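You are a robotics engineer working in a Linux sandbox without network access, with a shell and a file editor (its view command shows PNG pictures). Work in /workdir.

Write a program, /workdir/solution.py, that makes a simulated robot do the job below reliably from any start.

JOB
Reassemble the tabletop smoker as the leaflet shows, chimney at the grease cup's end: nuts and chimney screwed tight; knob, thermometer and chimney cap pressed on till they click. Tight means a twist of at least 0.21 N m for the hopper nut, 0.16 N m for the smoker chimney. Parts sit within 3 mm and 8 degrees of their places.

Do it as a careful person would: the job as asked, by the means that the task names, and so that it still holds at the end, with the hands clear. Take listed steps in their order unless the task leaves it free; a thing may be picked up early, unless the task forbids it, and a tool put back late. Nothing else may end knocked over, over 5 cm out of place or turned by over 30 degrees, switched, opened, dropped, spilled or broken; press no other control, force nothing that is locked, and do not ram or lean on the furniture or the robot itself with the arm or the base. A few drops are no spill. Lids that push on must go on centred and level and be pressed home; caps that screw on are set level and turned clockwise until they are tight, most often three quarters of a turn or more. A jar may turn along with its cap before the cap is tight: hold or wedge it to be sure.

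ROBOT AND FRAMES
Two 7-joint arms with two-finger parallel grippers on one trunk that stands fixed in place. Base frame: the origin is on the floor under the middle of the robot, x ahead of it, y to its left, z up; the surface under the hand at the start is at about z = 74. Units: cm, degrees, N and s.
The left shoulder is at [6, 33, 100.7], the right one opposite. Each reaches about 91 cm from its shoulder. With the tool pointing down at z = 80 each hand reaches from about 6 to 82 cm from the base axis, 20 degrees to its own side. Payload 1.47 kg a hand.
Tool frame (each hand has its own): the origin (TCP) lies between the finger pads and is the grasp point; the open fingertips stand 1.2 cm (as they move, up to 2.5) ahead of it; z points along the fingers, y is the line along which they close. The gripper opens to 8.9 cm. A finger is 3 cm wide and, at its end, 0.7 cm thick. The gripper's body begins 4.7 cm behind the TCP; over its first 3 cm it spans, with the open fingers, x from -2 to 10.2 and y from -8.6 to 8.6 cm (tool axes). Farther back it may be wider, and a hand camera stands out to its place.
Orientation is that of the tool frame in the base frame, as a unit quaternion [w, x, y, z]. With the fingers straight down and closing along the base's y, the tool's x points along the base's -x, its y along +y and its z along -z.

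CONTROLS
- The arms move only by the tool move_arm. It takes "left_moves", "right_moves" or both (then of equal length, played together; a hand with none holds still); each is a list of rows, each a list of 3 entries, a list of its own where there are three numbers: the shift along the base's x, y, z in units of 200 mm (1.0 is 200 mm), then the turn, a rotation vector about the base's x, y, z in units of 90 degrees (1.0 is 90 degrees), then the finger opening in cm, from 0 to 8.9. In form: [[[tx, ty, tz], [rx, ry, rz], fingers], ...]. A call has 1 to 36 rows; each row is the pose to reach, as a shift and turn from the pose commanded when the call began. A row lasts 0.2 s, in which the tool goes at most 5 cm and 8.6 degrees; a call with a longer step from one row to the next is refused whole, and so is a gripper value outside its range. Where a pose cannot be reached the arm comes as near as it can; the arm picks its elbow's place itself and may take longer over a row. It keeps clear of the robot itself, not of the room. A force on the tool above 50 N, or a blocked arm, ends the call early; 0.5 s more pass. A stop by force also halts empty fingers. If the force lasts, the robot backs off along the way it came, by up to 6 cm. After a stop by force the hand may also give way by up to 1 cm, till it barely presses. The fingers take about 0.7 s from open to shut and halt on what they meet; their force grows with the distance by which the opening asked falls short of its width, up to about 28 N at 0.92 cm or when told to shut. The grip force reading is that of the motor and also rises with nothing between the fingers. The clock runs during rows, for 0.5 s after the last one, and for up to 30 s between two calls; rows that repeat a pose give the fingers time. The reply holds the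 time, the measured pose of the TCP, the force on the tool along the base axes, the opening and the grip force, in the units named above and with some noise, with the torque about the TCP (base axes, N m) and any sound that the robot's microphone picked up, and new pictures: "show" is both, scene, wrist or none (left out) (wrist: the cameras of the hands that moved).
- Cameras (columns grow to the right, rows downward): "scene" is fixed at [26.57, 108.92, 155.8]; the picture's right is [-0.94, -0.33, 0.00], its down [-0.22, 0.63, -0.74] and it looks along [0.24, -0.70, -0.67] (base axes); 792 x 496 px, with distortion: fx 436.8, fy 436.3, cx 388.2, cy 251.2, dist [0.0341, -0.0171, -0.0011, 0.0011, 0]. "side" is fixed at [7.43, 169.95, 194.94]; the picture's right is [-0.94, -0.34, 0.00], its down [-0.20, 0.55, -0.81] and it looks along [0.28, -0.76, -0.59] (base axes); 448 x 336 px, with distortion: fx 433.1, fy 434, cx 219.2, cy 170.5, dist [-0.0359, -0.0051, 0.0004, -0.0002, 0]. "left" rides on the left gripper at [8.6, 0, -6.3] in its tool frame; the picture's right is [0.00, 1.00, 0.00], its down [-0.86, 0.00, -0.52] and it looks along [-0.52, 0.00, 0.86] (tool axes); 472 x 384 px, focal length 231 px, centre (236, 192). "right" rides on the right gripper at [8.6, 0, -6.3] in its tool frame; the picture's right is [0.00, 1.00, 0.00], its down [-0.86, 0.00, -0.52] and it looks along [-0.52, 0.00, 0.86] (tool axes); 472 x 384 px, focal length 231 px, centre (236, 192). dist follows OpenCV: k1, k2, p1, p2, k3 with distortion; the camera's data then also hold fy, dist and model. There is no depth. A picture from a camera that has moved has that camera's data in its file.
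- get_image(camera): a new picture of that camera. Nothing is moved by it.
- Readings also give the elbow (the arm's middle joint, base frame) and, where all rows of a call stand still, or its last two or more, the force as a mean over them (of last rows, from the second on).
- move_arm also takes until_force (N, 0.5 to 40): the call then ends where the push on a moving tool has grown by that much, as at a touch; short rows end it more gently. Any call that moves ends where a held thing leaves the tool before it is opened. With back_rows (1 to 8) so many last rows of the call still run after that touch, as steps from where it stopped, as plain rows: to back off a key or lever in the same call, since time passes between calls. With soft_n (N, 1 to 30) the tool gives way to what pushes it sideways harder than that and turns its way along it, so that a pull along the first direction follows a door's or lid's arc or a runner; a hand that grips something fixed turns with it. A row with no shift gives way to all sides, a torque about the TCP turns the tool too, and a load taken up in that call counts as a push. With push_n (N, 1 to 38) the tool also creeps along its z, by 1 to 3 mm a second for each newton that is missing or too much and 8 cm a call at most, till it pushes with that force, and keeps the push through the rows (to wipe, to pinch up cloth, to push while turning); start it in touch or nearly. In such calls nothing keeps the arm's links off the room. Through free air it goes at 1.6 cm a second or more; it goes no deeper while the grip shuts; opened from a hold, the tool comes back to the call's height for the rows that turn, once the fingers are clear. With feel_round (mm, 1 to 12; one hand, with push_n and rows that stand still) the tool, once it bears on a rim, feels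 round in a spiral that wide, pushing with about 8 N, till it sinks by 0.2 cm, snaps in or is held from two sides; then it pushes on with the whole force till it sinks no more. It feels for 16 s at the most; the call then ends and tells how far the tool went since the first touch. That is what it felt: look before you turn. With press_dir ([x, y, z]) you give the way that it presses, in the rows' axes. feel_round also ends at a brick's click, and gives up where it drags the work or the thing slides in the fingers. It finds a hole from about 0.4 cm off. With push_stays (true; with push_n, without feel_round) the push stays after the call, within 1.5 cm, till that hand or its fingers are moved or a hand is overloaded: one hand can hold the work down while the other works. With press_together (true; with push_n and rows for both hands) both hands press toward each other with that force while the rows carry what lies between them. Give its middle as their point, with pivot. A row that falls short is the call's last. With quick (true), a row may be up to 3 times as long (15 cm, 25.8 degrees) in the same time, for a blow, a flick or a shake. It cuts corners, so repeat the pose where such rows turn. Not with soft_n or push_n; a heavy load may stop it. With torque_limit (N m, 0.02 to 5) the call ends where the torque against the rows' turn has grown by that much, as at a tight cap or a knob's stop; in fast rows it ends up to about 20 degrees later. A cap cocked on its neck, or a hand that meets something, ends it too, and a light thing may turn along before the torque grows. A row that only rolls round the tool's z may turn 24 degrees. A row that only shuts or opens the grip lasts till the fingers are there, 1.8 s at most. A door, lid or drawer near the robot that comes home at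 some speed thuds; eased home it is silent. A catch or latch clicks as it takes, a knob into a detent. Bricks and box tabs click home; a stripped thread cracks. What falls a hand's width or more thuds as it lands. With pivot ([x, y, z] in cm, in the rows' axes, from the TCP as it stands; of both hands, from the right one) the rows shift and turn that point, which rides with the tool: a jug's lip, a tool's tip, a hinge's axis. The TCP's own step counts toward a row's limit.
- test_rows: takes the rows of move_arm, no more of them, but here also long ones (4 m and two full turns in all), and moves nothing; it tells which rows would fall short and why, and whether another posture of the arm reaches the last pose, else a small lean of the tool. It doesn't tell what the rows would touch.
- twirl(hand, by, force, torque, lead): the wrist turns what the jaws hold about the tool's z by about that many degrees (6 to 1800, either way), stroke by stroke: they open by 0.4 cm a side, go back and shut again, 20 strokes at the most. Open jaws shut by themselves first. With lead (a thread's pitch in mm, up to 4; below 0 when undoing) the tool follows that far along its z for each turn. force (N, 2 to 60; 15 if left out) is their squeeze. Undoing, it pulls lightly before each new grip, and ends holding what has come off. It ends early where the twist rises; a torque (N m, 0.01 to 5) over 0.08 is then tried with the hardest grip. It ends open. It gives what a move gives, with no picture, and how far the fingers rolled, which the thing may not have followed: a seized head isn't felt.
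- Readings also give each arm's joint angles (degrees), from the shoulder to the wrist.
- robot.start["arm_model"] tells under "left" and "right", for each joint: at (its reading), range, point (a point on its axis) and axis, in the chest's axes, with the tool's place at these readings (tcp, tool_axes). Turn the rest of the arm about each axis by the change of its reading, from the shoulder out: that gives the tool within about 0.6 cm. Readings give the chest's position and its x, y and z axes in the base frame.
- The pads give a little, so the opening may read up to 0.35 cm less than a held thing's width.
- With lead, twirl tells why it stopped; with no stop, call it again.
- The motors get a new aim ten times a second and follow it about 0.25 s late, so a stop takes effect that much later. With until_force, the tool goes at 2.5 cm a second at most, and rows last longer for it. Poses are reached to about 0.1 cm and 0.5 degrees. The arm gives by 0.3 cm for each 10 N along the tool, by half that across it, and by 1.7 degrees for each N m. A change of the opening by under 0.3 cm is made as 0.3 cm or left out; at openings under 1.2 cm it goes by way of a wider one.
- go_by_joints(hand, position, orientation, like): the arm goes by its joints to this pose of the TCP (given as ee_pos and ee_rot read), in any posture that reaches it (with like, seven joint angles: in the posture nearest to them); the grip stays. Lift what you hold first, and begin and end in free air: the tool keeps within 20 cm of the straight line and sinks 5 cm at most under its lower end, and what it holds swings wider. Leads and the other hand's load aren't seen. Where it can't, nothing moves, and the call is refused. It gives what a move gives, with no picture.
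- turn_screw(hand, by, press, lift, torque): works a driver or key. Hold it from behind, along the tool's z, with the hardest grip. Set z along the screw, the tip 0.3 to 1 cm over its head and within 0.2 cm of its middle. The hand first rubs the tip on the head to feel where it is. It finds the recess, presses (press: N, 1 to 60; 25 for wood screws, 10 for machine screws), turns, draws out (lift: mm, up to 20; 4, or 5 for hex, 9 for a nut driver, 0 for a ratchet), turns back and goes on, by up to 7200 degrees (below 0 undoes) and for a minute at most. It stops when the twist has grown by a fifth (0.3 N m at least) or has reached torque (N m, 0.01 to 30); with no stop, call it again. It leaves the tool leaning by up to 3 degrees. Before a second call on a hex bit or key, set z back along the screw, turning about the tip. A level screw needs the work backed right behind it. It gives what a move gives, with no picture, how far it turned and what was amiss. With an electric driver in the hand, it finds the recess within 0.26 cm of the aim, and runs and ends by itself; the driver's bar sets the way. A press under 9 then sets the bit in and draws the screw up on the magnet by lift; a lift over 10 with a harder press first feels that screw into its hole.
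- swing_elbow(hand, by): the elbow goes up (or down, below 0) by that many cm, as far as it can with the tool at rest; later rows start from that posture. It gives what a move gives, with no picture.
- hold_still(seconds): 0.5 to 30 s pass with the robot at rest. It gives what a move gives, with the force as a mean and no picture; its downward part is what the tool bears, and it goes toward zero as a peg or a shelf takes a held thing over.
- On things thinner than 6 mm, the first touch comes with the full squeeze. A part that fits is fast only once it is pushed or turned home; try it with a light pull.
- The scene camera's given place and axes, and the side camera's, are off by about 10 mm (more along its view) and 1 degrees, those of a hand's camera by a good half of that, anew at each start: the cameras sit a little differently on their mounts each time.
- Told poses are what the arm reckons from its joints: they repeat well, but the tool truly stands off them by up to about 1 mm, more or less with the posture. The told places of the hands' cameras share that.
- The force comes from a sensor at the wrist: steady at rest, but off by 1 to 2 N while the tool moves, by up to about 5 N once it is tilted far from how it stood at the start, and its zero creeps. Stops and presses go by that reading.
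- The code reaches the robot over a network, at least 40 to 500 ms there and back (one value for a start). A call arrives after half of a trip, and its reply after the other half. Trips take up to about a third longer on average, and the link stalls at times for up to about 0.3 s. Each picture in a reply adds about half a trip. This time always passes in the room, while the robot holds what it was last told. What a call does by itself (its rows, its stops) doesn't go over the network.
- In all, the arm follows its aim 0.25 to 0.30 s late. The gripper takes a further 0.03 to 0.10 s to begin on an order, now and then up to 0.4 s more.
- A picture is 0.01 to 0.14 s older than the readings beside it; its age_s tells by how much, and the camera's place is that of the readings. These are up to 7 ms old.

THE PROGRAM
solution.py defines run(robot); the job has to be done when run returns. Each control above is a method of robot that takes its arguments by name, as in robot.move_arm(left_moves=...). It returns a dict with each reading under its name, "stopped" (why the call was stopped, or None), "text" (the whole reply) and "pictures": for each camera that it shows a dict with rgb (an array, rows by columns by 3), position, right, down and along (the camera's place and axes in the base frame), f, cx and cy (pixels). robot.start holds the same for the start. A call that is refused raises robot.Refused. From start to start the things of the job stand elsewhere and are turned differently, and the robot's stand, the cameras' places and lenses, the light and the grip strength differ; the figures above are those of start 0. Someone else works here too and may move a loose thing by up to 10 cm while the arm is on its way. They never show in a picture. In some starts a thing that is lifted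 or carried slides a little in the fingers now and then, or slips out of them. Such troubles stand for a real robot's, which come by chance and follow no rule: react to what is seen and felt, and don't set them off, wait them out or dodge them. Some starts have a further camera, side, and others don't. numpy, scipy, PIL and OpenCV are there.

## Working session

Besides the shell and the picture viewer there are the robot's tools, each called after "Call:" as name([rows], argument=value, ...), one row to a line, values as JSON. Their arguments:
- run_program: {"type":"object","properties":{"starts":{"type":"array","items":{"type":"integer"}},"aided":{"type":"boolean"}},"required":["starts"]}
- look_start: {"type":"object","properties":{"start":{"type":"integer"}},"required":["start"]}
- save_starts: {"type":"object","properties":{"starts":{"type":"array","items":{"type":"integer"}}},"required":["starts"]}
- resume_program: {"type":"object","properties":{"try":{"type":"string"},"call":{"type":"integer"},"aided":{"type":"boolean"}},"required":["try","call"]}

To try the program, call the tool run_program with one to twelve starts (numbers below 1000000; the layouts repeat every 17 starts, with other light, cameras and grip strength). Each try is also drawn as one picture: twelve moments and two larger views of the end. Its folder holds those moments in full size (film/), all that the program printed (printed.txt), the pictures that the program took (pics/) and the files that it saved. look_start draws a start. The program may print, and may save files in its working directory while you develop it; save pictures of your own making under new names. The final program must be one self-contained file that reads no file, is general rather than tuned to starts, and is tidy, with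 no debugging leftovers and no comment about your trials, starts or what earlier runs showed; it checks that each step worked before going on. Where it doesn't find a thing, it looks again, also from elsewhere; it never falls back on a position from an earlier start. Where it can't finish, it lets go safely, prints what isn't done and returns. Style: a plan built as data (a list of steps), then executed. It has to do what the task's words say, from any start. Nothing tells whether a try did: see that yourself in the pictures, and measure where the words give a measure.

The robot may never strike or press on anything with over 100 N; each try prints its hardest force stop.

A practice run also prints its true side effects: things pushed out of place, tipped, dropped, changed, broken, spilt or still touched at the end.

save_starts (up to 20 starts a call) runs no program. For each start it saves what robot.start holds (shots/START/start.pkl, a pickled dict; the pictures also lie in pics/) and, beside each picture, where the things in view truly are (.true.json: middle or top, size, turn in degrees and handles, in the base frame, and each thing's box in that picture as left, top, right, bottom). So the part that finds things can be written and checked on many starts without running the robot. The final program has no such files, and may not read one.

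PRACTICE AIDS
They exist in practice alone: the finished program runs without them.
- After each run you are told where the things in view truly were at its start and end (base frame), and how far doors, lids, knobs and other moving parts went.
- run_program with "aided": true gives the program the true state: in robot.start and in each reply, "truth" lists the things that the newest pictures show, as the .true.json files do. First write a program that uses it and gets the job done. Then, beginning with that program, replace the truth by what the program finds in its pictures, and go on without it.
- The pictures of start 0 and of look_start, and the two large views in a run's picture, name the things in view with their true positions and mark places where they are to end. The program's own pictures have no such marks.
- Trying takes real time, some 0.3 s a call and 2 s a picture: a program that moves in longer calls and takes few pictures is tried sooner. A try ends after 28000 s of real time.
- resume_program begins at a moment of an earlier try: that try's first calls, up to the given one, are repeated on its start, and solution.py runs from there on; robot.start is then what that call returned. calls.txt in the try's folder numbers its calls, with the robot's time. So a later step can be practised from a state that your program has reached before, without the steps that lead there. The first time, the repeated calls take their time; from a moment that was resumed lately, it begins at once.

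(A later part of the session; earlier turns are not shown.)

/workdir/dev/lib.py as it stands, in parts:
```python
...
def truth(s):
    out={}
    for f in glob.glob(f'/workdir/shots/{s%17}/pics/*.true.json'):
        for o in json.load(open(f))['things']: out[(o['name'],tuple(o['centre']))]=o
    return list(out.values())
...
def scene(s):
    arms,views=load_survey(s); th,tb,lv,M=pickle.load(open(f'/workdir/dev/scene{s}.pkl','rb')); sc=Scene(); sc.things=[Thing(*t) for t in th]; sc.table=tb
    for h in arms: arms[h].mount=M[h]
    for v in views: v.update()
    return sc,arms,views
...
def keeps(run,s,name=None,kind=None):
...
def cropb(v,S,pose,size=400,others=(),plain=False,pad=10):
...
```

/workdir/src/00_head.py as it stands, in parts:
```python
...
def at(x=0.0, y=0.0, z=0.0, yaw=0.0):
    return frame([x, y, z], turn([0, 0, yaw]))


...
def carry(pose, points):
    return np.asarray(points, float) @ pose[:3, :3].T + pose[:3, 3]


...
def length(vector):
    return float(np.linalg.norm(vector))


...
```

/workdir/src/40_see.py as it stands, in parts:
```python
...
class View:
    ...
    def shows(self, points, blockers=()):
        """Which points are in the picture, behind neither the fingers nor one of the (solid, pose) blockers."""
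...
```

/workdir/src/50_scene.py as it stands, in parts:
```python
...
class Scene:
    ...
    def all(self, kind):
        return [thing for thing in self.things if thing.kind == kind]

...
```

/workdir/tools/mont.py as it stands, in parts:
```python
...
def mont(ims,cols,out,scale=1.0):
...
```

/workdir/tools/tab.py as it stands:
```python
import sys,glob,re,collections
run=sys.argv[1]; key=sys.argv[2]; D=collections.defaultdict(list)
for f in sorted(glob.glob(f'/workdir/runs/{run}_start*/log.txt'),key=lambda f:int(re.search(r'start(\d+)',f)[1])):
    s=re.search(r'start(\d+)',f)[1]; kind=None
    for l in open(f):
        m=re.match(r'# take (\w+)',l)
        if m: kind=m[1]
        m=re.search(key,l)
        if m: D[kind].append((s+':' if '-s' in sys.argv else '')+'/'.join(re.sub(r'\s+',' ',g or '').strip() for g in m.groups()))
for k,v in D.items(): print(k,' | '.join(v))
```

View /workdir/v/a.png

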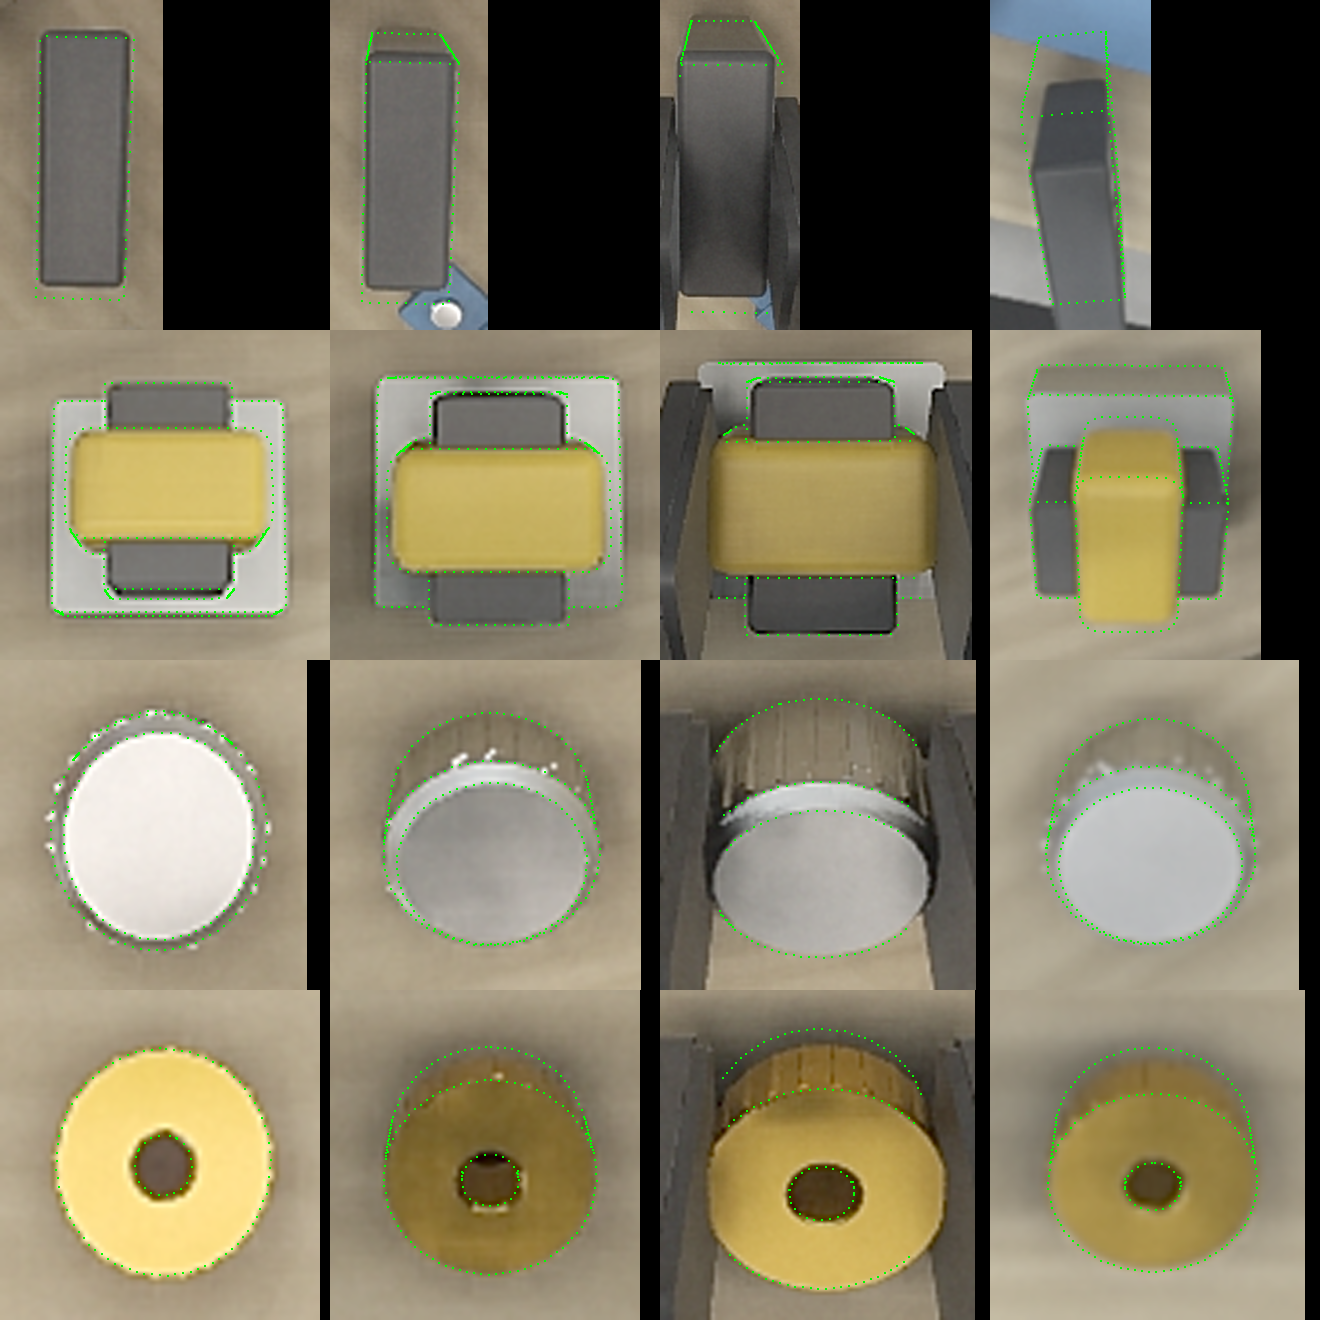

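```bash
cd /workdir && python - <<'E'
from dev.lib import *
ims=[]
for s in (1,5,9,10):
    sc,arms,views=scene(s); t=sc.all('fan')[0]
    o=[o for o in truth(s) if 'fan' in o['name']][0]; p=at(*o['centre'][:2],74,o['yaw'])
    vs=[v for v in views if v.shows(carry(p,t.solid.probes)).all()]
    vs.sort(key=lambda v:-abs((v.eye-p[:3,3])@p[:3,1])/length(v.eye-p[:3,3])**2)
    ims+=[cropb(v,t.solid,p,260,plain=k==0) for k,v in enumerate(vs[:1]*2)]
print(o)
for s in (4,9):
    K=keeps('012',s,'check','motor')[0]; t=K.scene.all('fan')[0]; ims+=[cropb(K.views[1],t.solid,t.pose,260)]
for kind,s in (('thermometer',9),('cap',10),('chimney',10),('hopper',1)):
    K=keeps('012',s,'take',kind)[-1]; G=keeps('012',s,'grip',kind)[-1]; p=G.thing.pose; S=K.thing.solid
    ims+= [cropb(K.views[0],S,p,260),cropb(K.views[1],S,p,260)]
K=keeps('012',10,'take','chimney')[0]; G=keeps('012',10,'grip','chimney')[0]; ims+=[cropb(v,K.thing.solid,G.thing.pose,260) for v in K.views]
mont(ims,5,'v/a.png')
E
```

```text
{'name': 'draft fan', 'centre': [36.8, 3.2, 76.8], 'size': [5.6, 2.0, 5.6], 'yaw': -135.0, 'tilt': 0, 'foot_top_z': [74.0, 79.6], 'box': [155, 93, 196, 133]}
```

View /workdir/v/a.png

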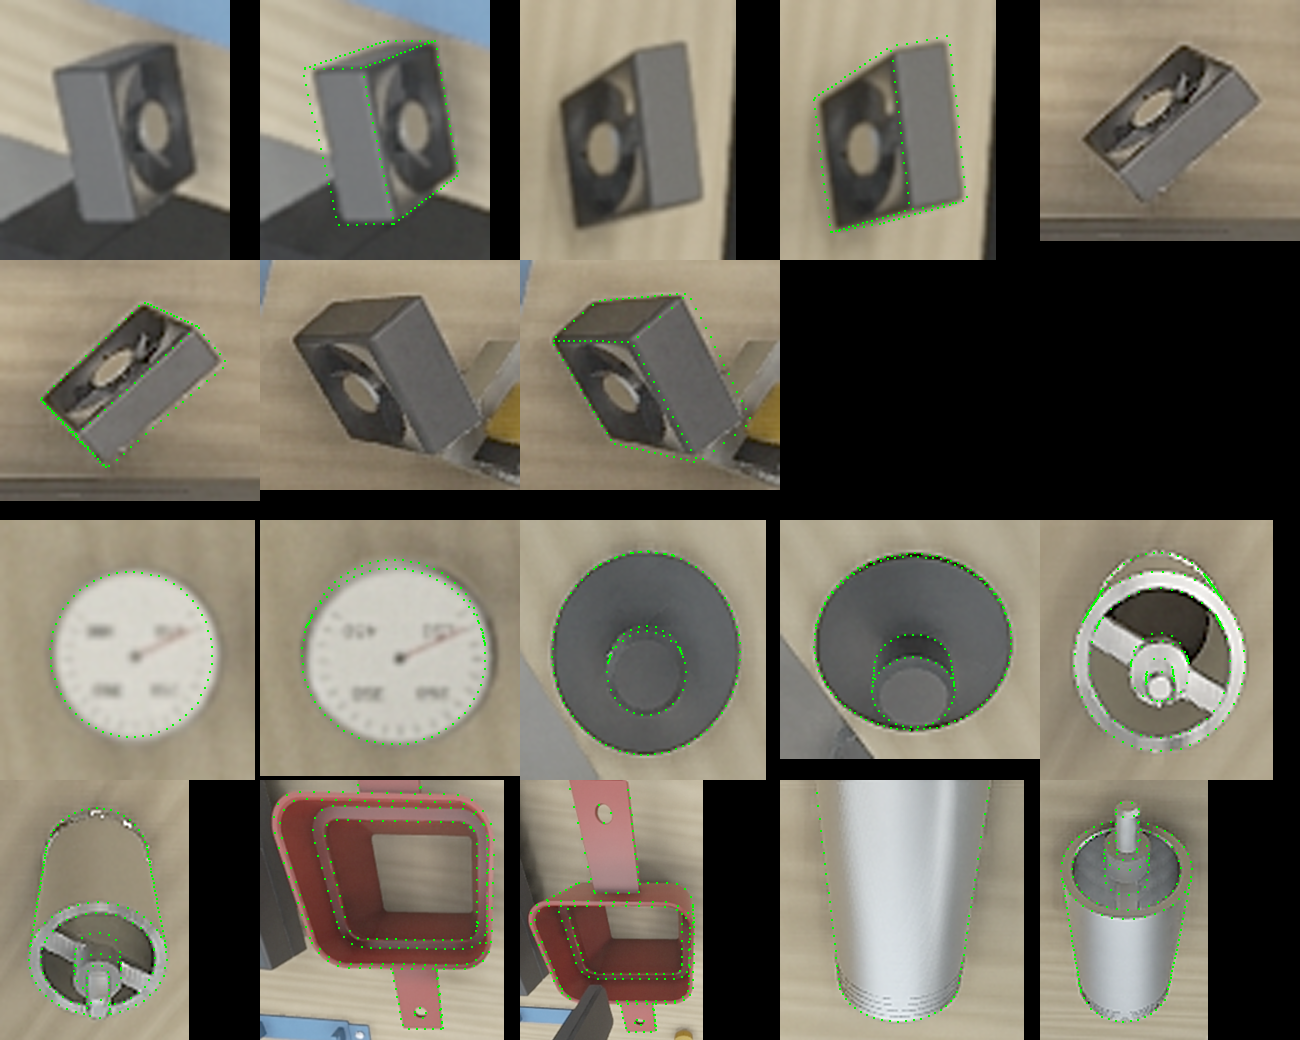

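```bash
cd /workdir && for s in 0 5; do echo "== $s"; grep '^# in hand' runs/012_start$s/log.txt | sed 's/  */ /g; s/# in hand //; s/edges //' | awk '{k=$1; $1=""; if(k!=p){printf "\n%s",k}; p=k; printf "%s |",$0}' | cut -c1-170; done; echo; grep -h -B1 "^# relocate" runs/012_start*/log.txt | grep '^#' | sed 's/  */ /g' | cut -c1-130 | head -20; python tools/tab.py 012 "# take .*edges (\S+) colour (\S+)" 
```

```text
== 0

knob 0.73 [0.01 0.03 0.05] [ 0.1 0.2 -0. ] | 0.83 [-0.1 0.04 0.08] [-0.1 -0.3 -0. ] | 0.72 [-0.08 0.04 0.07] [ 0.1 -0.5 -0. ] |
fan 0.75 [-0.2 0.01 0.34] [-0.4 0. 0.2] |
motor 0.46 [ 0.04 -0.03 0.05] [-0.6 1.7 0. ] | 0.47 [0.12 0.04 0.22] [-0.1 0.7 -0. ] | 0.46 [0.21 0.04 0.11] [-0.3 -2.9 0.3] |
hopper 0.59 [ 0.05 0. -0.27] [ 0.2 0.3 -0. ] | 0.59 [-0.03 0.01 -0.26] [0. 0.5 0.4] | 0.53 [ 0.04 -0. -0.28] [-0.4 0.5 -0. ] |
nut 0.55 [-0.08 -0. 0.02] [-0. -2.2 -0. ] | 0.65 [-0.07 -0. 0.01] [-0.1 -2.3 -0.1] | 0.62 [-0.08 -0. 0.01] [-0.1 -2.5 0. ] | 0.50 [-0.05 0.01 -0.02] [-0.2 -0.3 0. ] |
guard 0.58 [0.01 0.03 0. ] [-0. -0.4 -0.1] | 0.70 [0.06 0.07 0.02] [ 0. -0.4 -0.1] | 0.64 [0.04 0.02 0.02] [-1.5 -0.4 -0.1] |
cover 0.80 [0.02 0.05 0.06] [ 0.1 -0.8 -0.2] | 0.78 [-0.01 0.02 0. ] [-0. -0.9 -0. ] | 0.82 [-0.01 0.05 0.04] [-0.1 -1.2 -0.1] |
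cup 0.54 [-0.04 -0.01 0.07] [ 0.2 -1. 0. ] | 0.56 [-0.11 -0.02 0.13] [ 0.3 -1.2 -0. ] | 0.60 [ 0.03 -0.01 0. ] [0.1 0.7 0.1] |
pot 0.50 [ 0.1 0. -0.17] [ 0.6 -2.7 0.4] | 0.53 [ 0.19 -0.01 -0.17] [ 0.5 -2. 0.4] | 0.49 [ 0.17 -0.02 -0.18] [-0. -1. 0.1] |
plate 0.80 [ 0.1 -0. 0.02] [-0. -0.5 0.2] | 0.52 [ 0.15 -0. -0.02] [ 0.1 -0.9 0.1] | 0.65 [ 0.19 -0.02 0.04] [1.1 3.3 0.8] |
baffle 0.60 [-0.09 0.01 -0.01] [-0.3 -0.1 -0.2] | 0.67 [ 0.05 -0.02 -0.08] [ 0.1 -0.4 0. ] | 0.62 [ 0.07 0. -0.12] [ 0. -0.5 -0.1] |
pan 0.61 [ 0.08 -0.01 -0.25] [ 0.2 -0.4 -0.1] | 0.66 [ 0.08 -0.01 -0.24] [ 0.3 -0.2 -0. ] | 0.57 [ 0.02 0. -0.23] [ 0.7 -0.3 0.2] |
grate 0.64 [0.08 0.07 0.03] [-0.2 0.2 -0.2] | 0.61 [0.07 0.05 0.02] [-0.1 0.1 -0.1] | 0.62 [ 0.02 0.02 -0.01] [-0.1 0. -0.1] | 0.70 [ 0.09 0.03 -0.08] [-0. 0.1 -0.2] | 0.
hood 0.67 [ 0.1 0.02 -0.01] [-0. -0.3 0.2] | 0.27 [-0.13 -0.03 -0.03] [-2.4 8.5 0.5] | 0.45 [ 0.33 -0.03 -0.1 ] [-2.5 5. -0.7] |
chimney 0.58 [ 0.17 0.02 -0.11] [-0.5 0.3 0.4] | 0.63 [ 0.31 0. -0.09] [-0.1 -0.1 0.1] | 0.49 [-0.07 0.01 -0.09] [-0.2 -0.5 -0. ] | 0.60 [-0.08 0.01 -0.06] [-0.4 -0.5 -0.
cap 0.65 [ 0.1 0.01 -0.04] [-0.4 -0.6 -0.1] | 0.61 [0.1 0.01 0. ] [-0.4 -0.5 -0.1] | 0.70 [0.09 0.01 0.08] [-0.4 -0.1 -0. ] |
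== 5

knob 0.58 [-0.04 -0.01 -0.02] [0.1 0.9 0. ] | 0.77 [-0.01 0. 0.03] [ 0.2 -0.5 -0. ] | 0.65 [0. 0. 0.02] [ 0.2 -0.1 0. ] |
fan 0.58 [-0.28 0.01 0.24] [0.1 1.9 0.7] | 0.49 [-0.04 0.01 0.21] [-0.1 0.3 0.3] | 0.49 [-0.03 0. 0.15] [0.7 0.7 0.3] |
motor 0.32 [-0.17 0.07 0.14] [ 1.2 -0.5 -0.3] | 0.36 [-0.1 0.01 0.48] [-0.2 1.2 0. ] | 0.39 [0.04 0. 0.27] [ 0.3 -1. 0.1] |
auger 0.46 [ 0.07 0.05 -0.05] [-0.7 0.2 -0.2] | 0.53 [0.09 0.08 0.01] [-1.4 0.5 0.6] | 0.49 [0.03 0.07 0.02] [-1.3 0.3 0.6] |
hopper 0.50 [-0.11 -0.01 0.04] [ 0.6 -0.1 0.3] | 0.46 [-0.08 -0.01 0.08] [ 0.2 -0.2 0.5] | 0.48 [-0.11 -0.01 0.04] [ 0.1 -0.3 0.3] |
nut 0.56 [ 0.03 0.01 -0.03] [-0.3 0.2 -0. ] | 0.52 [ 0. 0.02 -0.05] [-0.4 -0.4 -0. ] | 0.50 [-0.07 0.02 0.03] [-0.1 -1. -0. ] | 0.59 [-0.04 0.01 -0.07] [ 0.3 -0.7 -0. ] |
guard 0.55 [ 0.02 -0. 0.01] [-0. 0.1 0. ] | 0.66 [ 0.02 -0. 0. ] [ 0.1 -0. 0. ] | 0.63 [ 0.02 -0.01 0.02] [-0.1 0. -0. ] |
cover 0.60 [ 0.06 0.01 -0.02] [0. 0. 0.1] |
cup 0.48 [-0.23 0.05 0.18] [-0.1 -0.3 0.1] | 0.65 [-0.02 0.05 0.14] [-0.1 -3.5 0.3] | 0.64 [-0.04 0.03 0.15] [ 0.3 -2.7 0.3] |
pot 0.43 [-0.07 0.06 0.13] [ 0. -1.1 -0.1] |
plate 0.54 [-0.19 -0.01 -0.02] [-0.2 0.7 0. ] | 0.48 [-0.11 -0.01 -0.14] [ 0.1 0.2 -0.2] | 0.50 [-0.08 -0.01 -0.08] [ 0.2 0.1 -0.2] |
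baffle 0.48 [ 0.06 -0. -0.28] [ 0.7 -0.7 0.4] | 0.60 [-0.09 0. -0.09] [-0. 0.3 -0. ] | 0.59 [-0.08 0.01 -0.13] [-0.5 0.1 -0. ] |
pan 0.41 [-0.01 -0. 0.04] [-0.1 0.1 -0.1] | 0.49 [-0.03 0.02 0.04] [0.4 0.3 0.3] | 0.46 [-0.14 0.01 0.03] [0.2 0.6 0.6] |
grate 0.58 [ 0.1 0.02 -0.07] [ 0. -0. 0.1] | 0.56 [ 0.09 0. -0.09] [-0.1 0.2 0.1] | 0.59 [ 0.08 -0. -0.09] [-0.1 -0. 0.1] | 0.65 [ 0.12 -0.01 -0.04] [ 0.1 -0. 0.1] |

# relocate cover [(0.8605418955201033, array([0.0060899, 0.0189628, 0.0919406]))]
# relocate baffle [(0.5236580244731308, array([ 0.08618037, -0.06160284, 0.11980489]))]
# relocate grate [(0.7256548474755161, array([-0.00084178, -0.03235424, -0.07388166]))]
# relocate motor [(0.4969654070846714, array([ 0.28661594, -0.21499644, 0.85007733]))]
# relocate motor [(0.49137030806359666, array([ 0.3362084 , -0.21873707, 0.79014022]))]
# relocate motor [(0.48445464034443136, array([ 0.28553177, -0.2297275 , 0.79018586]))]
# relocate motor [(0.49575602993365425, array([ 0.3212955 , -0.22041285, 0.83002252]))]
# relocate motor [(0.514610789775776, array([-2.1375953 , 4.57062192, 0.27868887]))]
# relocate hopper [(0.4821625601524241, array([ 0.33209566, -0.23379879, 0.92757169]))]
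# relocate hopper [(0.4927155841024711, array([ 0.31090226, -0.21288036, 0.89759111]))]
# relocate hopper [(0.5006859725192506, array([ 0.30646597, -0.23747741, 0.90823865]))]
# relocate hopper [(0.5051343745586172, array([ 0.35462867, -0.23010188, 0.97714981]))]
# relocate hopper [(0.5032217660486923, array([ 0.29119269, -0.20339716, 0.92846833]))]
# relocate hopper [(0.515515574369493, array([ 0.26471853, -0.26678874, 0.96735061]))]
# relocate nut [(0.7445489552865816, array([-0.01469797, 0.0146443 , 0.1337687 ]))]
# relocate hood [(0.7510929922170315, array([0.0761525 , 0.06001129, 0.0247305 ]))]
# relocate cover [(0.763406182623119, array([ 0.01072499, -0.00490352, 0.12281015]))]
# relocate cover [(0.8106343334808995, array([ 8.27779861, -0.0686826 , 0.22852988]))]
# relocate grate [(0.756614768206399, array([-0.00738934, -0.02255964, -0.03313691]))]
# relocate thermometer [(0.6464954101036935, array([-0.08276959, -0.09002235, 0.06586295]))]
knob 0.74/0.74 | 0.66/0.77 | 0.73/0.76 | 0.69/0.74 | 0.75/0.72 | 0.74/0.76
fan 0.62/0.79 | 0.37/0.82 | 0.57/0.91 | 0.49/0.89 | 0.50/0.92 | 0.49/0.90
motor 0.48/0.78 | 0.56/0.80 | 0.55/0.78 | 0.56/0.79 | 0.55/0.79 | 0.34/0.58 | 0.49/0.79 | 0.58/0.78 | 0.50/0.76 | 0.65/0.75 | 0.70/0.77
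hopper 0.62/0.97 | 0.57/0.97 | 0.57/0.97 | 0.58/0.96 | 0.59/0.97 | 0.60/0.97 | 0.61/0.97 | 0.65/0.96 | 0.56/0.93 | 0.67/0.96 | 0.65/0.97
nut 0.77/0.89 | 0.70/0.79 | 0.63/0.85 | 0.67/0.87 | 0.68/0.87 | 0.66/0.90 | 0.65/0.90 | 0.65/0.86 | 0.68/0.70 | 0.70/0.89 | 0.63/0.87 | 0.66/0.89 | 0.62/0.88
guard 0.65/0.75 | 0.70/0.89 | 0.63/0.78 | 0.66/0.80 | 0.67/0.73 | 0.63/0.76
cover 0.89/0.95 | 0.90/0.95 | 0.78/0.93 | 0.80/0.93 | 0.78/0.94 | 0.73/0.94 | 0.86/0.94 | 0.82/0.93 | 0.81/0.93
cup 0.56/0.85 | 0.49/0.75 | 0.65/0.86 | 0.52/0.80 | 0.50/0.86 | 0.70/0.86
pot 0.67/0.66 | 0.46/0.82 | 0.59/0.70 | 0.60/0.77 | 0.45/0.68 | 0.68/0.76
plate 0.72/0.90 | 0.60/0.92 | 0.67/0.96 | 0.59/0.93 | 0.54/0.95 | 0.73/0.95
baffle 0.61/0.91 | 0.63/0.91 | 0.60/0.95 | 0.72/0.90 | 0.57/0.93 | 0.61/0.86 | 0.73/0.91
pan 0.65/0.85 | 0.54/0.94 | 0.66/0.87 | 0.55/0.89 | 0.51/0.83 | 0.68/0.87
grate 0.72/0.95 | 0.74/0.91 | 0.76/0.89 | 0.72/0.95 | 0.75/0.92 | 0.74/0.93 | 0.77/0.94 | 0.68/0.95 | 0.73/0.88 | 0.76/0.90 | 0.75/0.92 | 0.79/0.92 | 0.74/0.95 | 0.72/0.92
hood 0.72/0.93 | 0.67/0.92 | 0.70/0.85 | 0.74/0.88 | 0.67/0.90 | 0.80/0.92
chimney 0.59/0.83 | 0.68/0.54 | 0.46/0.77 | 0.59/0.59 | 0.47/0.77 | 0.54/0.55 | 0.62/0.84 | 0.74/0.59
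cap 0.76/0.97 | 0.66/0.97 | 0.67/0.97 | 0.75/0.97
auger 0.49/0.76 | 0.61/0.79 | 0.57/0.76 | 0.62/0.82 | 0.69/0.83
thermometer 0.74/0.76 | 0.73/0.79 | 0.70/0.77 | 0.73/0.79 | 0.73/0.76 | 0.70/0.79 | 0.68/0.72
```

```bash
cd /workdir; ls; wc -l src/*.py dev/*.py tools/*.py; nproc; free -g
```

```text
build.sh
dev
pics
runs
shots
solution.py
src
start0
tools
v
    92 src/00_head.py
   119 src/10_mesh.py
   133 src/20_models.py
   126 src/30_arm.py
   344 src/40_see.py
   127 src/50_scene.py
   204 src/60_plan.py
   270 src/70_job.py
    21 dev/det.py
    12 dev/e1.py
    22 dev/e2.py
    13 dev/fing.py
    71 dev/lib.py
    45 dev/lib0.py
    37 dev/log.py
    53 dev/m_parts.py
    33 dev/m_smoker.py
    22 dev/plan.py
    10 dev/t.py
    50 tools/cal.py
    19 tools/logs.py
    37 tools/meas.py
    13 tools/mont.py
    54 tools/pfit.py
    10 tools/tab.py
  1937 total
2
               total        used        free      shared  buff/cache   available
Mem:               3           0           3           0           0           3
Swap:              0           0           0
```

```bash
cd /workdir; cat src/00_head.py src/10_mesh.py src/20_models.py
```

```text
"""Reassemble the tabletop smoker with two arms and their wrist cameras.

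Lengths are in cm, angles in degrees, poses are 4 x 4 matrices in the base frame.
"""
import itertools
from collections import namedtuple

import cv2
import numpy as np
from scipy.optimize import least_squares
from scipy.spatial.transform import Rotation

UP = np.array([0.0, 0.0, 1.0])
TABLE = 74.0


class Trouble(Exception):
    """A step did not come out as it should."""


# ---------------------------------------------------------------- poses

def turn(vector):
    """Rotation matrix of a rotation vector."""
    return cv2.Rodrigues(np.radians(np.asarray(vector, float)))[0]


def turn_vector(matrix):
    return Rotation.from_matrix(matrix).as_rotvec(degrees=True)


def frame(position, axes=None):
    matrix = np.eye(4)
    matrix[:3, 3] = position
    if axes is not None:
        matrix[:3, :3] = axes
    return matrix


def at(x=0.0, y=0.0, z=0.0, yaw=0.0):
    return frame([x, y, z], turn([0, 0, yaw]))


def inverse(pose):
    return frame(-pose[:3, :3].T @ pose[:3, 3], pose[:3, :3].T)


def carry(pose, points):
    return np.asarray(points, float) @ pose[:3, :3].T + pose[:3, 3]


def shifted(pose, shift):
    return frame(pose[:3, 3] + shift, pose[:3, :3])


def nudged(pose, change):
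    """The pose shifted by change[:3] and turned about its origin by change[3:]."""
    return frame(pose[:3, 3] + change[:3], turn(change[3:]) @ pose[:3, :3])


def bearing(vectors):
    return np.degrees(np.arctan2(vectors[..., 1], vectors[..., 0]))


def yaw_of(pose):
    return bearing(pose[:3, 0])


def tilt_of(pose):
    return float(np.degrees(np.arccos(np.clip(pose[2, 2], -1, 1))))


def heading(angle):
    return np.array([np.cos(np.radians(angle)), np.sin(np.radians(angle)), 0.0])


def wrap(angle, period=360.0):
    return (angle + period / 2) % period - period / 2


def length(vector):
    return float(np.linalg.norm(vector))


def ramp(values, low, high):
    return np.clip((values - low) / (high - low), 0, 1)


def unit(vectors):
    return vectors / (np.linalg.norm(vectors, axis=-1, keepdims=True) + 1e-12)


# ---------------------------------------------------------------- solids

def outline(z, width, depth, radius=0.0):
    """A level rectangle with rounded corners."""
    corners = np.array([[1, 1], [-1, 1], [-1, -1], [1, -1]]) * [width / 2 - radius, depth / 2 - radius]
    steps = np.linspace(0, 90, 6) if radius else [0]
    return np.array([[x, y, z] + radius * heading(90 * k + a) for k, (x, y) in enumerate(corners) for a in steps])


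def loft(colour, rings, place=None):
    """A skin over rings that follow one another; a ring shrunk to a point closes it."""
    rings = np.array(rings)
    return [(colour, rings if place is None else carry(place, rings))]


def capped(rings):
    return [np.broadcast_to(rings[0].mean(0), rings[0].shape), *rings,
            np.broadcast_to(rings[-1].mean(0), rings[-1].shape)]


def lathe(colour, profile, place=None, sides=24):
    """A solid of revolution from (radius, z) pairs."""
    circle = np.array([heading(a) for a in np.arange(sides) * 360 / sides]) * (1 + 3.3 / sides ** 2)
    return loft(colour, [circle * radius + z * UP for radius, z in profile], place)


def rod(colour, radius, low, high, place=None):
    return lathe(colour, [(0, low), (radius, low), (radius, high), (0, high)], place, 24 if radius > 0.7 else 16)


def block(colour, width, depth, low, high, place=None, radius=0.0):
    return loft(colour, capped([outline(z, width, depth, radius) for z in (low, high)]), place)


def fence(colour, width, depth, wall, low, high, radius, place=None):
    """A rectangular wall, given by its outside."""
    inner = (width - 2 * wall, depth - 2 * wall, max(radius - wall, 0.05))
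    return loft(colour, [outline(low, width, depth, radius), outline(high, width, depth, radius),
                         outline(high, *inner), outline(low, *inner)], place)


def pipe(colour, radius, path):
    """A round bar along a path in the x-z plane."""
    path = np.array([[x, 0, z] for x, z in path], float)
    along = unit(np.gradient(path, axis=0))
    circle = np.array([heading(a)[:2] for a in np.arange(16) * 22.5]) * radius
    return loft(colour, [p + circle @ [np.cross([0, 1, 0], t), [0, 1, 0]] for p, t in zip(path, along)])


class Solid:
    """A triangle mesh that tells which of its edges a camera sees."""

    def __init__(self, skins):
        vertices, faces, colours, edges, count = [], [], [], [], 0
        for colour, rings in skins:
            levels, n = rings.shape[:2]
            index = count + np.arange(levels * n).reshape(levels, n)
            after = np.roll(index, -1, 1)
            quad = len(faces) + np.arange((levels - 1) * n).reshape(levels - 1, n)
            faces += np.stack([index[:-1], after[:-1], after[1:], index[1:]], -1).reshape(-1, 4).tolist()
            colours += [colour] * quad.size
            edges.append(np.stack([index[:-1], index[1:], quad, np.roll(quad, 1, 1)], -1).reshape(-1, 4))
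            edges.append(np.stack([index[1:-1], after[1:-1], quad[:-1], quad[1:]], -1).reshape(-1, 4))
            vertices.append(rings.reshape(-1, 3))
            count += levels * n
        self.vertices = v = np.concatenate(vertices)
        faces, edges = np.array(faces), np.concatenate(edges)
        self.normals = unit(np.cross(v[faces[:, 2]] - v[faces[:, 0]], v[faces[:, 3]] - v[faces[:, 1]]))
        self.edges = edges[np.linalg.norm(v[edges[:, 0]] - v[edges[:, 1]], axis=1) > 1e-4]
        self.sharp = (self.normals[self.edges[:, 2]] * self.normals[self.edges[:, 3]]).sum(1) < 0.87
        triangles = np.concatenate([faces[:, :3], faces[:, [0, 2, 3]]])
        corners = v[triangles]
        area = np.linalg.norm(np.cross(corners[:, 1] - corners[:, 0], corners[:, 2] - corners[:, 0]), axis=1) / 2
        self.triangles, self.areas = triangles[area > 1e-5], area[area > 1e-5]
        self.colours = np.array(colours * 2)[area > 1e-5]
        self.middle = (v.min(0) + v.max(0)) / 2
        self.radius = np.linalg.norm(v[:, :2], axis=1).max()
        self.bound = np.linalg.norm(v - self.middle, axis=1).max()
        self.probes = self.surface_points(60)[0]
        self.dust = self.surface_points(int(30 * area.sum()))[0].astype(np.float32)

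    def hides(self, eye, points, slack=0.12):
        """Which points lie behind this solid as seen from the eye (all in the solid's frame)."""
        a, b, c = (self.vertices[self.triangles] - eye).transpose(1, 0, 2)
        volume = (a * np.cross(b, c)).sum(1)
        sides = [(np.cross(p, q) * np.sign(volume)[:, None]).T.astype(np.float32) for p, q in ((a, b), (b, c), (c, a))]
        rays = points - eye
        rays = (rays - slack * unit(rays)).astype(np.float32)
        u, v, w = (rays @ side for side in sides)
        return ((u > 0) & (v > 0) & (w > 0) & (u + v + w > np.abs(volume))).any(1)

    def contour(self, eye, spacing):
        """Points on the creases and silhouettes in view, as (first vertex, second vertex, share of the way)."""
        start, end = self.vertices[self.edges[:, 0]], self.vertices[self.edges[:, 1]]
        facing = [((eye - start) * self.normals[self.edges[:, k]]).sum(1) > 0 for k in (2, 3)]
        shown = (facing[0] != facing[1]) | (self.sharp & facing[0])
        ends = np.cumsum(np.linalg.norm(end - start, axis=1) * shown)
        marks = np.arange(spacing / 2, ends[-1], spacing)
        which = np.searchsorted(ends, marks)
        share = 1 - (ends[which] - marks) / np.linalg.norm(end - start, axis=1)[which]
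        points = start[which] + share[:, None] * (end - start)[which]
        seen = ~self.hides(eye, points + 0.03 * unit(sum(self.normals[self.edges[which, k]] for k in (2, 3))))
        return self.edges[which[seen], 0], self.edges[which[seen], 1], share[seen]

    def outline_points(self, eye, spacing):
        first, second, share = self.contour(eye, spacing)
        along = self.vertices[second] - self.vertices[first]
        return self.vertices[first] + share[:, None] * along, unit(along)

    def surface_points(self, count):
        """Evenly spread points on the surface, with their colours."""
        ends = np.cumsum(self.areas)
        k = np.arange(count) + 0.5
        which = np.searchsorted(ends, k / count * ends[-1])
        s, t = np.sqrt(k * 0.7548777 % 1)[:, None], (k * 0.5698403 % 1)[:, None]
        a, b, c = self.vertices[self.triangles[which]].transpose(1, 0, 2)
        return a * (1 - s) + b * s * (1 - t) + c * s * t, self.colours[which]




# ---------------------------------------------------------------- the smoker and its parts
# The smoker's frame lies on the table under the middle of the firebox, x toward the deck.
# A part's frame lies under the middle of its foot.

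WOOD, STEEL, DARK, RED, YELLOW, BLUE, WHITE = range(7)
SIGNS = (1, -1)
ON_SIDE = frame([0, 0, 0], turn([0, 90, 0]))


def smoker_base():
    skins = fence(DARK, 26.6, 18.6, 0.35, 2.28, 13.4, 1.17) + block(DARK, 26.5, 18.5, 2.3, 2.9, radius=1.17)
    for k in SIGNS:
        skins += block(STEEL, 24.7, 0.75, 11.3, 11.6, at(0, k * 8.575))
        skins += block(STEEL, 1.17, 12, 9.1, 9.4, at(k * 12.365))
        skins += block(STEEL, 13.14, 0.34, 2.9, 3.55, at(0, k * 5.41))
        skins += block(DARK, 18.4, 7.67, 2.3, 6.85, at(22.55, k * 6.89))
        skins += lathe(STEEL, [(0.68, 6.85), (0.68, 13.9), (0.4, 13.9), (0.4, 16), (0.25, 16.2), (0, 16.2)],
                       at(19.5, k * 9.2), 16)
        skins += block(STEEL, 0.6, 1.55, 4, 5.4, at(19.5 + k * 4.52))
        for j in SIGNS:
            skins += block(STEEL, 0.34, 1.4, 2.9, 3.55, at(j * 6.4, k * 4.54))
            skins += block(STEEL, 0.6, 0.45, 4, 6.65, at(19.5 + k * 4.52, j))
    skins += block(DARK, 1.09, 6.1, 2.3, 6.85, at(13.9)) + block(DARK, 7.19, 6.1, 2.3, 6.85, at(28.15))
    skins += block(DARK, 10.1, 6.1, 2.3, 4, at(19.5))
    skins += lathe(DARK, [(3.2, 2.9), (3.2, 3.5), (2.93, 3.5), (2.93, 2.9)])
    skins += fence(STEEL, 5.45, 5.85, 0.25, 6.85, 7.95, 0.5, at(28.3))
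    skins += fence(STEEL, 6.3, 2.85, 0.25, 6.85, 8.2, 0.5, at(28.25, 8.25))
    skins += rod(STEEL, 0.27, 6.85, 8.05, at(28.3, -7.3))
    return skins + lathe(DARK, [(0, 2.37), (2.7, 2.37), (2.7, 4.55), (2.4, 4.55), (2.4, 2.7), (0, 2.7)], at(-16.8))


def beaker(radius, height, wall):
    inner = radius - wall
    return lathe(STEEL, [(0, 0), (radius, 0), (radius, height), (inner, height), (inner, wall), (0, wall)])


def grille(colour, width, depth, high, rim, bar, pitch, fin):
    skins = fence(colour, width, depth, rim, 0, high, 0.68) + block(colour, bar, fin, high, 2.4)
    return skins + sum((block(colour, bar, depth - 2 * rim, 0, high, at(k * pitch)) for k in range(-3, 4)), [])


def auger():
    section = [(0.28, 0.11), (1.25, 0.11), (1.25, -0.11), (0.28, -0.11)]
    flight = [[r * heading(z * 200) + (z + dz) * UP for r, dz in section] for z in np.linspace(-3.8, 3.8, 57)]
    return rod(STEEL, 0.3, -4.95, 4.95, ON_SIDE) + loft(STEEL, flight, ON_SIDE)


def hopper():
    skins = loft(RED, [outline(0, 7.7, 6.0, 0.7), outline(0, 8.3, 6.6, 1), outline(4.1, 11, 9, 1.92),
                       outline(9.1, 11, 9, 1.92), outline(9.1, 10.4, 8.4, 1.62), outline(6.15, 10.4, 8.4, 1.62),
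                       outline(6.15, 9.08, 7.08, 0.96), outline(4.1, 9.08, 7.08, 0.96), outline(0, 7.7, 6.0, 0.7)])
    for k in SIGNS:
        skins += block(RED, 3.2, 6.3, 6.9, 7.2, at(0, k * 7.65))
        skins += lathe(RED, [(0.48, 7.2), (0.47, 7.22), (0.46, 7.2)], at(0, k * 9.2), 16)
    return skins


def hood():
    skins = loft(RED, capped([outline(0, 26.6, 18.6), outline(3.46, 26.6, 18.6), outline(6.7, 26.6, 11.6)]))
    skins += lathe(STEEL, [(2.27, 6.7), (2.27, 8), (1.87, 8), (1.87, 6.7)], at(9.2, -1.2))
    skins += lathe(STEEL, [(0.93, 6.7), (0.93, 7.16), (0.32, 7.16), (0.32, 6.7)], at(-8.8, 1.2))
    arch = [(3.5, 6.7), (3.5, 9), (3.2, 9.7), (2.5, 10)]
    return skins + pipe(DARK, 0.64, [(-x, z) for x, z in arch] + arch[::-1])


def hand(gap, margin=0.0):
    """The fingers and the front of the gripper's body, in the tool's frame."""
    tip = fingertip(gap) + margin
    skins = block(DARK, 7, 15, -8, -5.4 + margin, at(-0.7))
    for k in SIGNS:
        def section(z, width, inner, outer):
            return outline(z, width + 2 * margin, outer - inner + 2 * margin) + [0, k * (gap + inner + outer) / 2, 0]
        skins += loft(DARK, capped([section(tip - 3.9 - margin, 3.2, 0, 1.1), section(tip, 3.1, 0, 0.7)]))
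        skins += loft(DARK, capped([section(tip - 7.5, 3, 0.5, 4.1), section(tip - 4.9, 3, 0.4, 3.6),
                                    section(tip - 3.9 - margin, 3, 0.3, 2.2)]))
    return skins


def fingertip(gap):
    """How far the fingertips stand ahead of the TCP."""
    return np.sqrt(5.5 ** 2 - (gap / 2 - 0.894) ** 2) - 3.004


SHAPES = {
    "smoker": smoker_base(),
    "cradle": block(BLUE, 10.4, 3.2, 0, 0.4) + block(BLUE, 14.8, 2.2, 0, 0.25)
    + sum((block(BLUE, 0.5, 1.8, 0.4, 1.6, at(k * 4.4)) for k in SIGNS), [])
    + sum((block(BLUE, 0.5, 0.4, 1.6, 2.4, at(k * 4.4, j * 0.7)) for k in SIGNS for j in SIGNS), []),
    "leaflet": block(STEEL, 18.5, 42, 0, 0.3, at(9.25))
    + block(STEEL, 35, 42, -0.2, 0, frame(0.3 * UP, turn([0, -60, 0])) @ at(17.5)),
    "stand": block(BLUE, 6, 4.4, 0, 2.6) + block(BLUE, 10.4, 2.2, 0, 0.25),
    "knob": lathe(STEEL, [(0, 0), (1.5, 0), (1.5, 1.55), (1.3, 1.8), (0, 1.8)]),
    "fan": block(DARK, 5.6, 2, 0, 5.6),
    "motor": block(STEEL, 4.6, 5, 0, 1.8, radius=0.2) + block(DARK, 4.03, 2.47, 1.8, 4.3)
    + block(YELLOW, 2.13, 3.94, 1.8, 4.55, radius=0.45),
    "auger": auger(),
    "hopper": hopper(),
    "nut": lathe(YELLOW, [(0.39, 0), (1.46, 0), (1.46, 1.45), (0.39, 1.45), (0.39, 0)]),
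    "guard": grille(STEEL, 9.4, 7.4, 0.35, 0.53, 0.39, 1.18, 3.2),
    "cover": block(RED, 11.2, 9.2, 0.5, 0.8, radius=2)
    + lathe(DARK, [(0.9, 0.8), (0.9, 1.9), (1.18, 1.9), (1.18, 3), (0, 3)]),
    "cup": beaker(2.2, 4.8, 0.23),
    "pot": beaker(2.8, 3.6, 0.25),
    "plate": lathe(DARK, [(0, 0), (2.43, 0), (2.43, 0.37), (0.49, 0.37), (0.49, 4), (0, 4)]),
    "baffle": block(STEEL, 12, 10, 4.64, 4.84) + block(STEEL, 4, 0.3, 4.84, 6.25)
    + sum((block(STEEL, 12, 0.2, 0, 4.64, at(0, k * 4.9)) for k in SIGNS), []),
    "pan": fence(STEEL, 25.3, 15.6, 0.2, 0, 0.82, 0.82) + block(STEEL, 25.2, 15.5, 0, 0.26, radius=0.82)
    + block(STEEL, 6, 0.3, 0.26, 1.8),
    "grate": grille(DARK, 12.6, 17.5, 0.4, 0.6, 0.43, 1.57, 3.5),
    "hood": hood(),
    "thermometer": lathe(WHITE, [(0, 0), (0.25, 0), (0.25, 3), (1.93, 3), (1.93, 3.9), (0, 3.9)]),
    "chimney": lathe(STEEL, [(1.5, 0), (1.8, 0), (1.8, 6.5), (1.5, 6.5), (1.5, 0)])
    + lathe(STEEL, [(0, 6), (0.6, 6), (0.6, 7), (0.27, 7), (0.27, 8.4), (0, 8.4)], sides=16),
    "cap": lathe(DARK, [(0, 0), (2.6, 0), (2.6, 0.2), (0.98, 1.23), (0.98, 2.36), (0, 2.36)]),
}
SOLIDS = {kind: Solid(skins) for kind, skins in SHAPES.items()}


def lying(height, centre):
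    """A part on its side, with the point `centre` of its axis this high over the origin."""
    return at(z=height) @ ON_SIDE @ at(z=-centre)


# How each thing may rest on the table, and after how many degrees of yaw it looks the same (0: always).
UPRIGHT = np.eye(4)
RESTS = {kind: [(UPRIGHT, 180)] for kind in SHAPES}
RESTS.update({kind: [(UPRIGHT, 0)] for kind in ("knob", "nut", "cup", "pot", "plate", "thermometer", "cap")})
RESTS.update({kind: [(UPRIGHT, 360)] for kind in ("smoker", "hood")})
RESTS["leaflet"] = [(at(yaw=-40), 80)]
RESTS["chimney"] = [(UPRIGHT, 0), (lying(1.8, 3.25), 360)]
RESTS["auger"] = [(frame([0, 0, 1.55], turn([roll, 0, 0])), 180) for roll in (0, 120, 240)]
```

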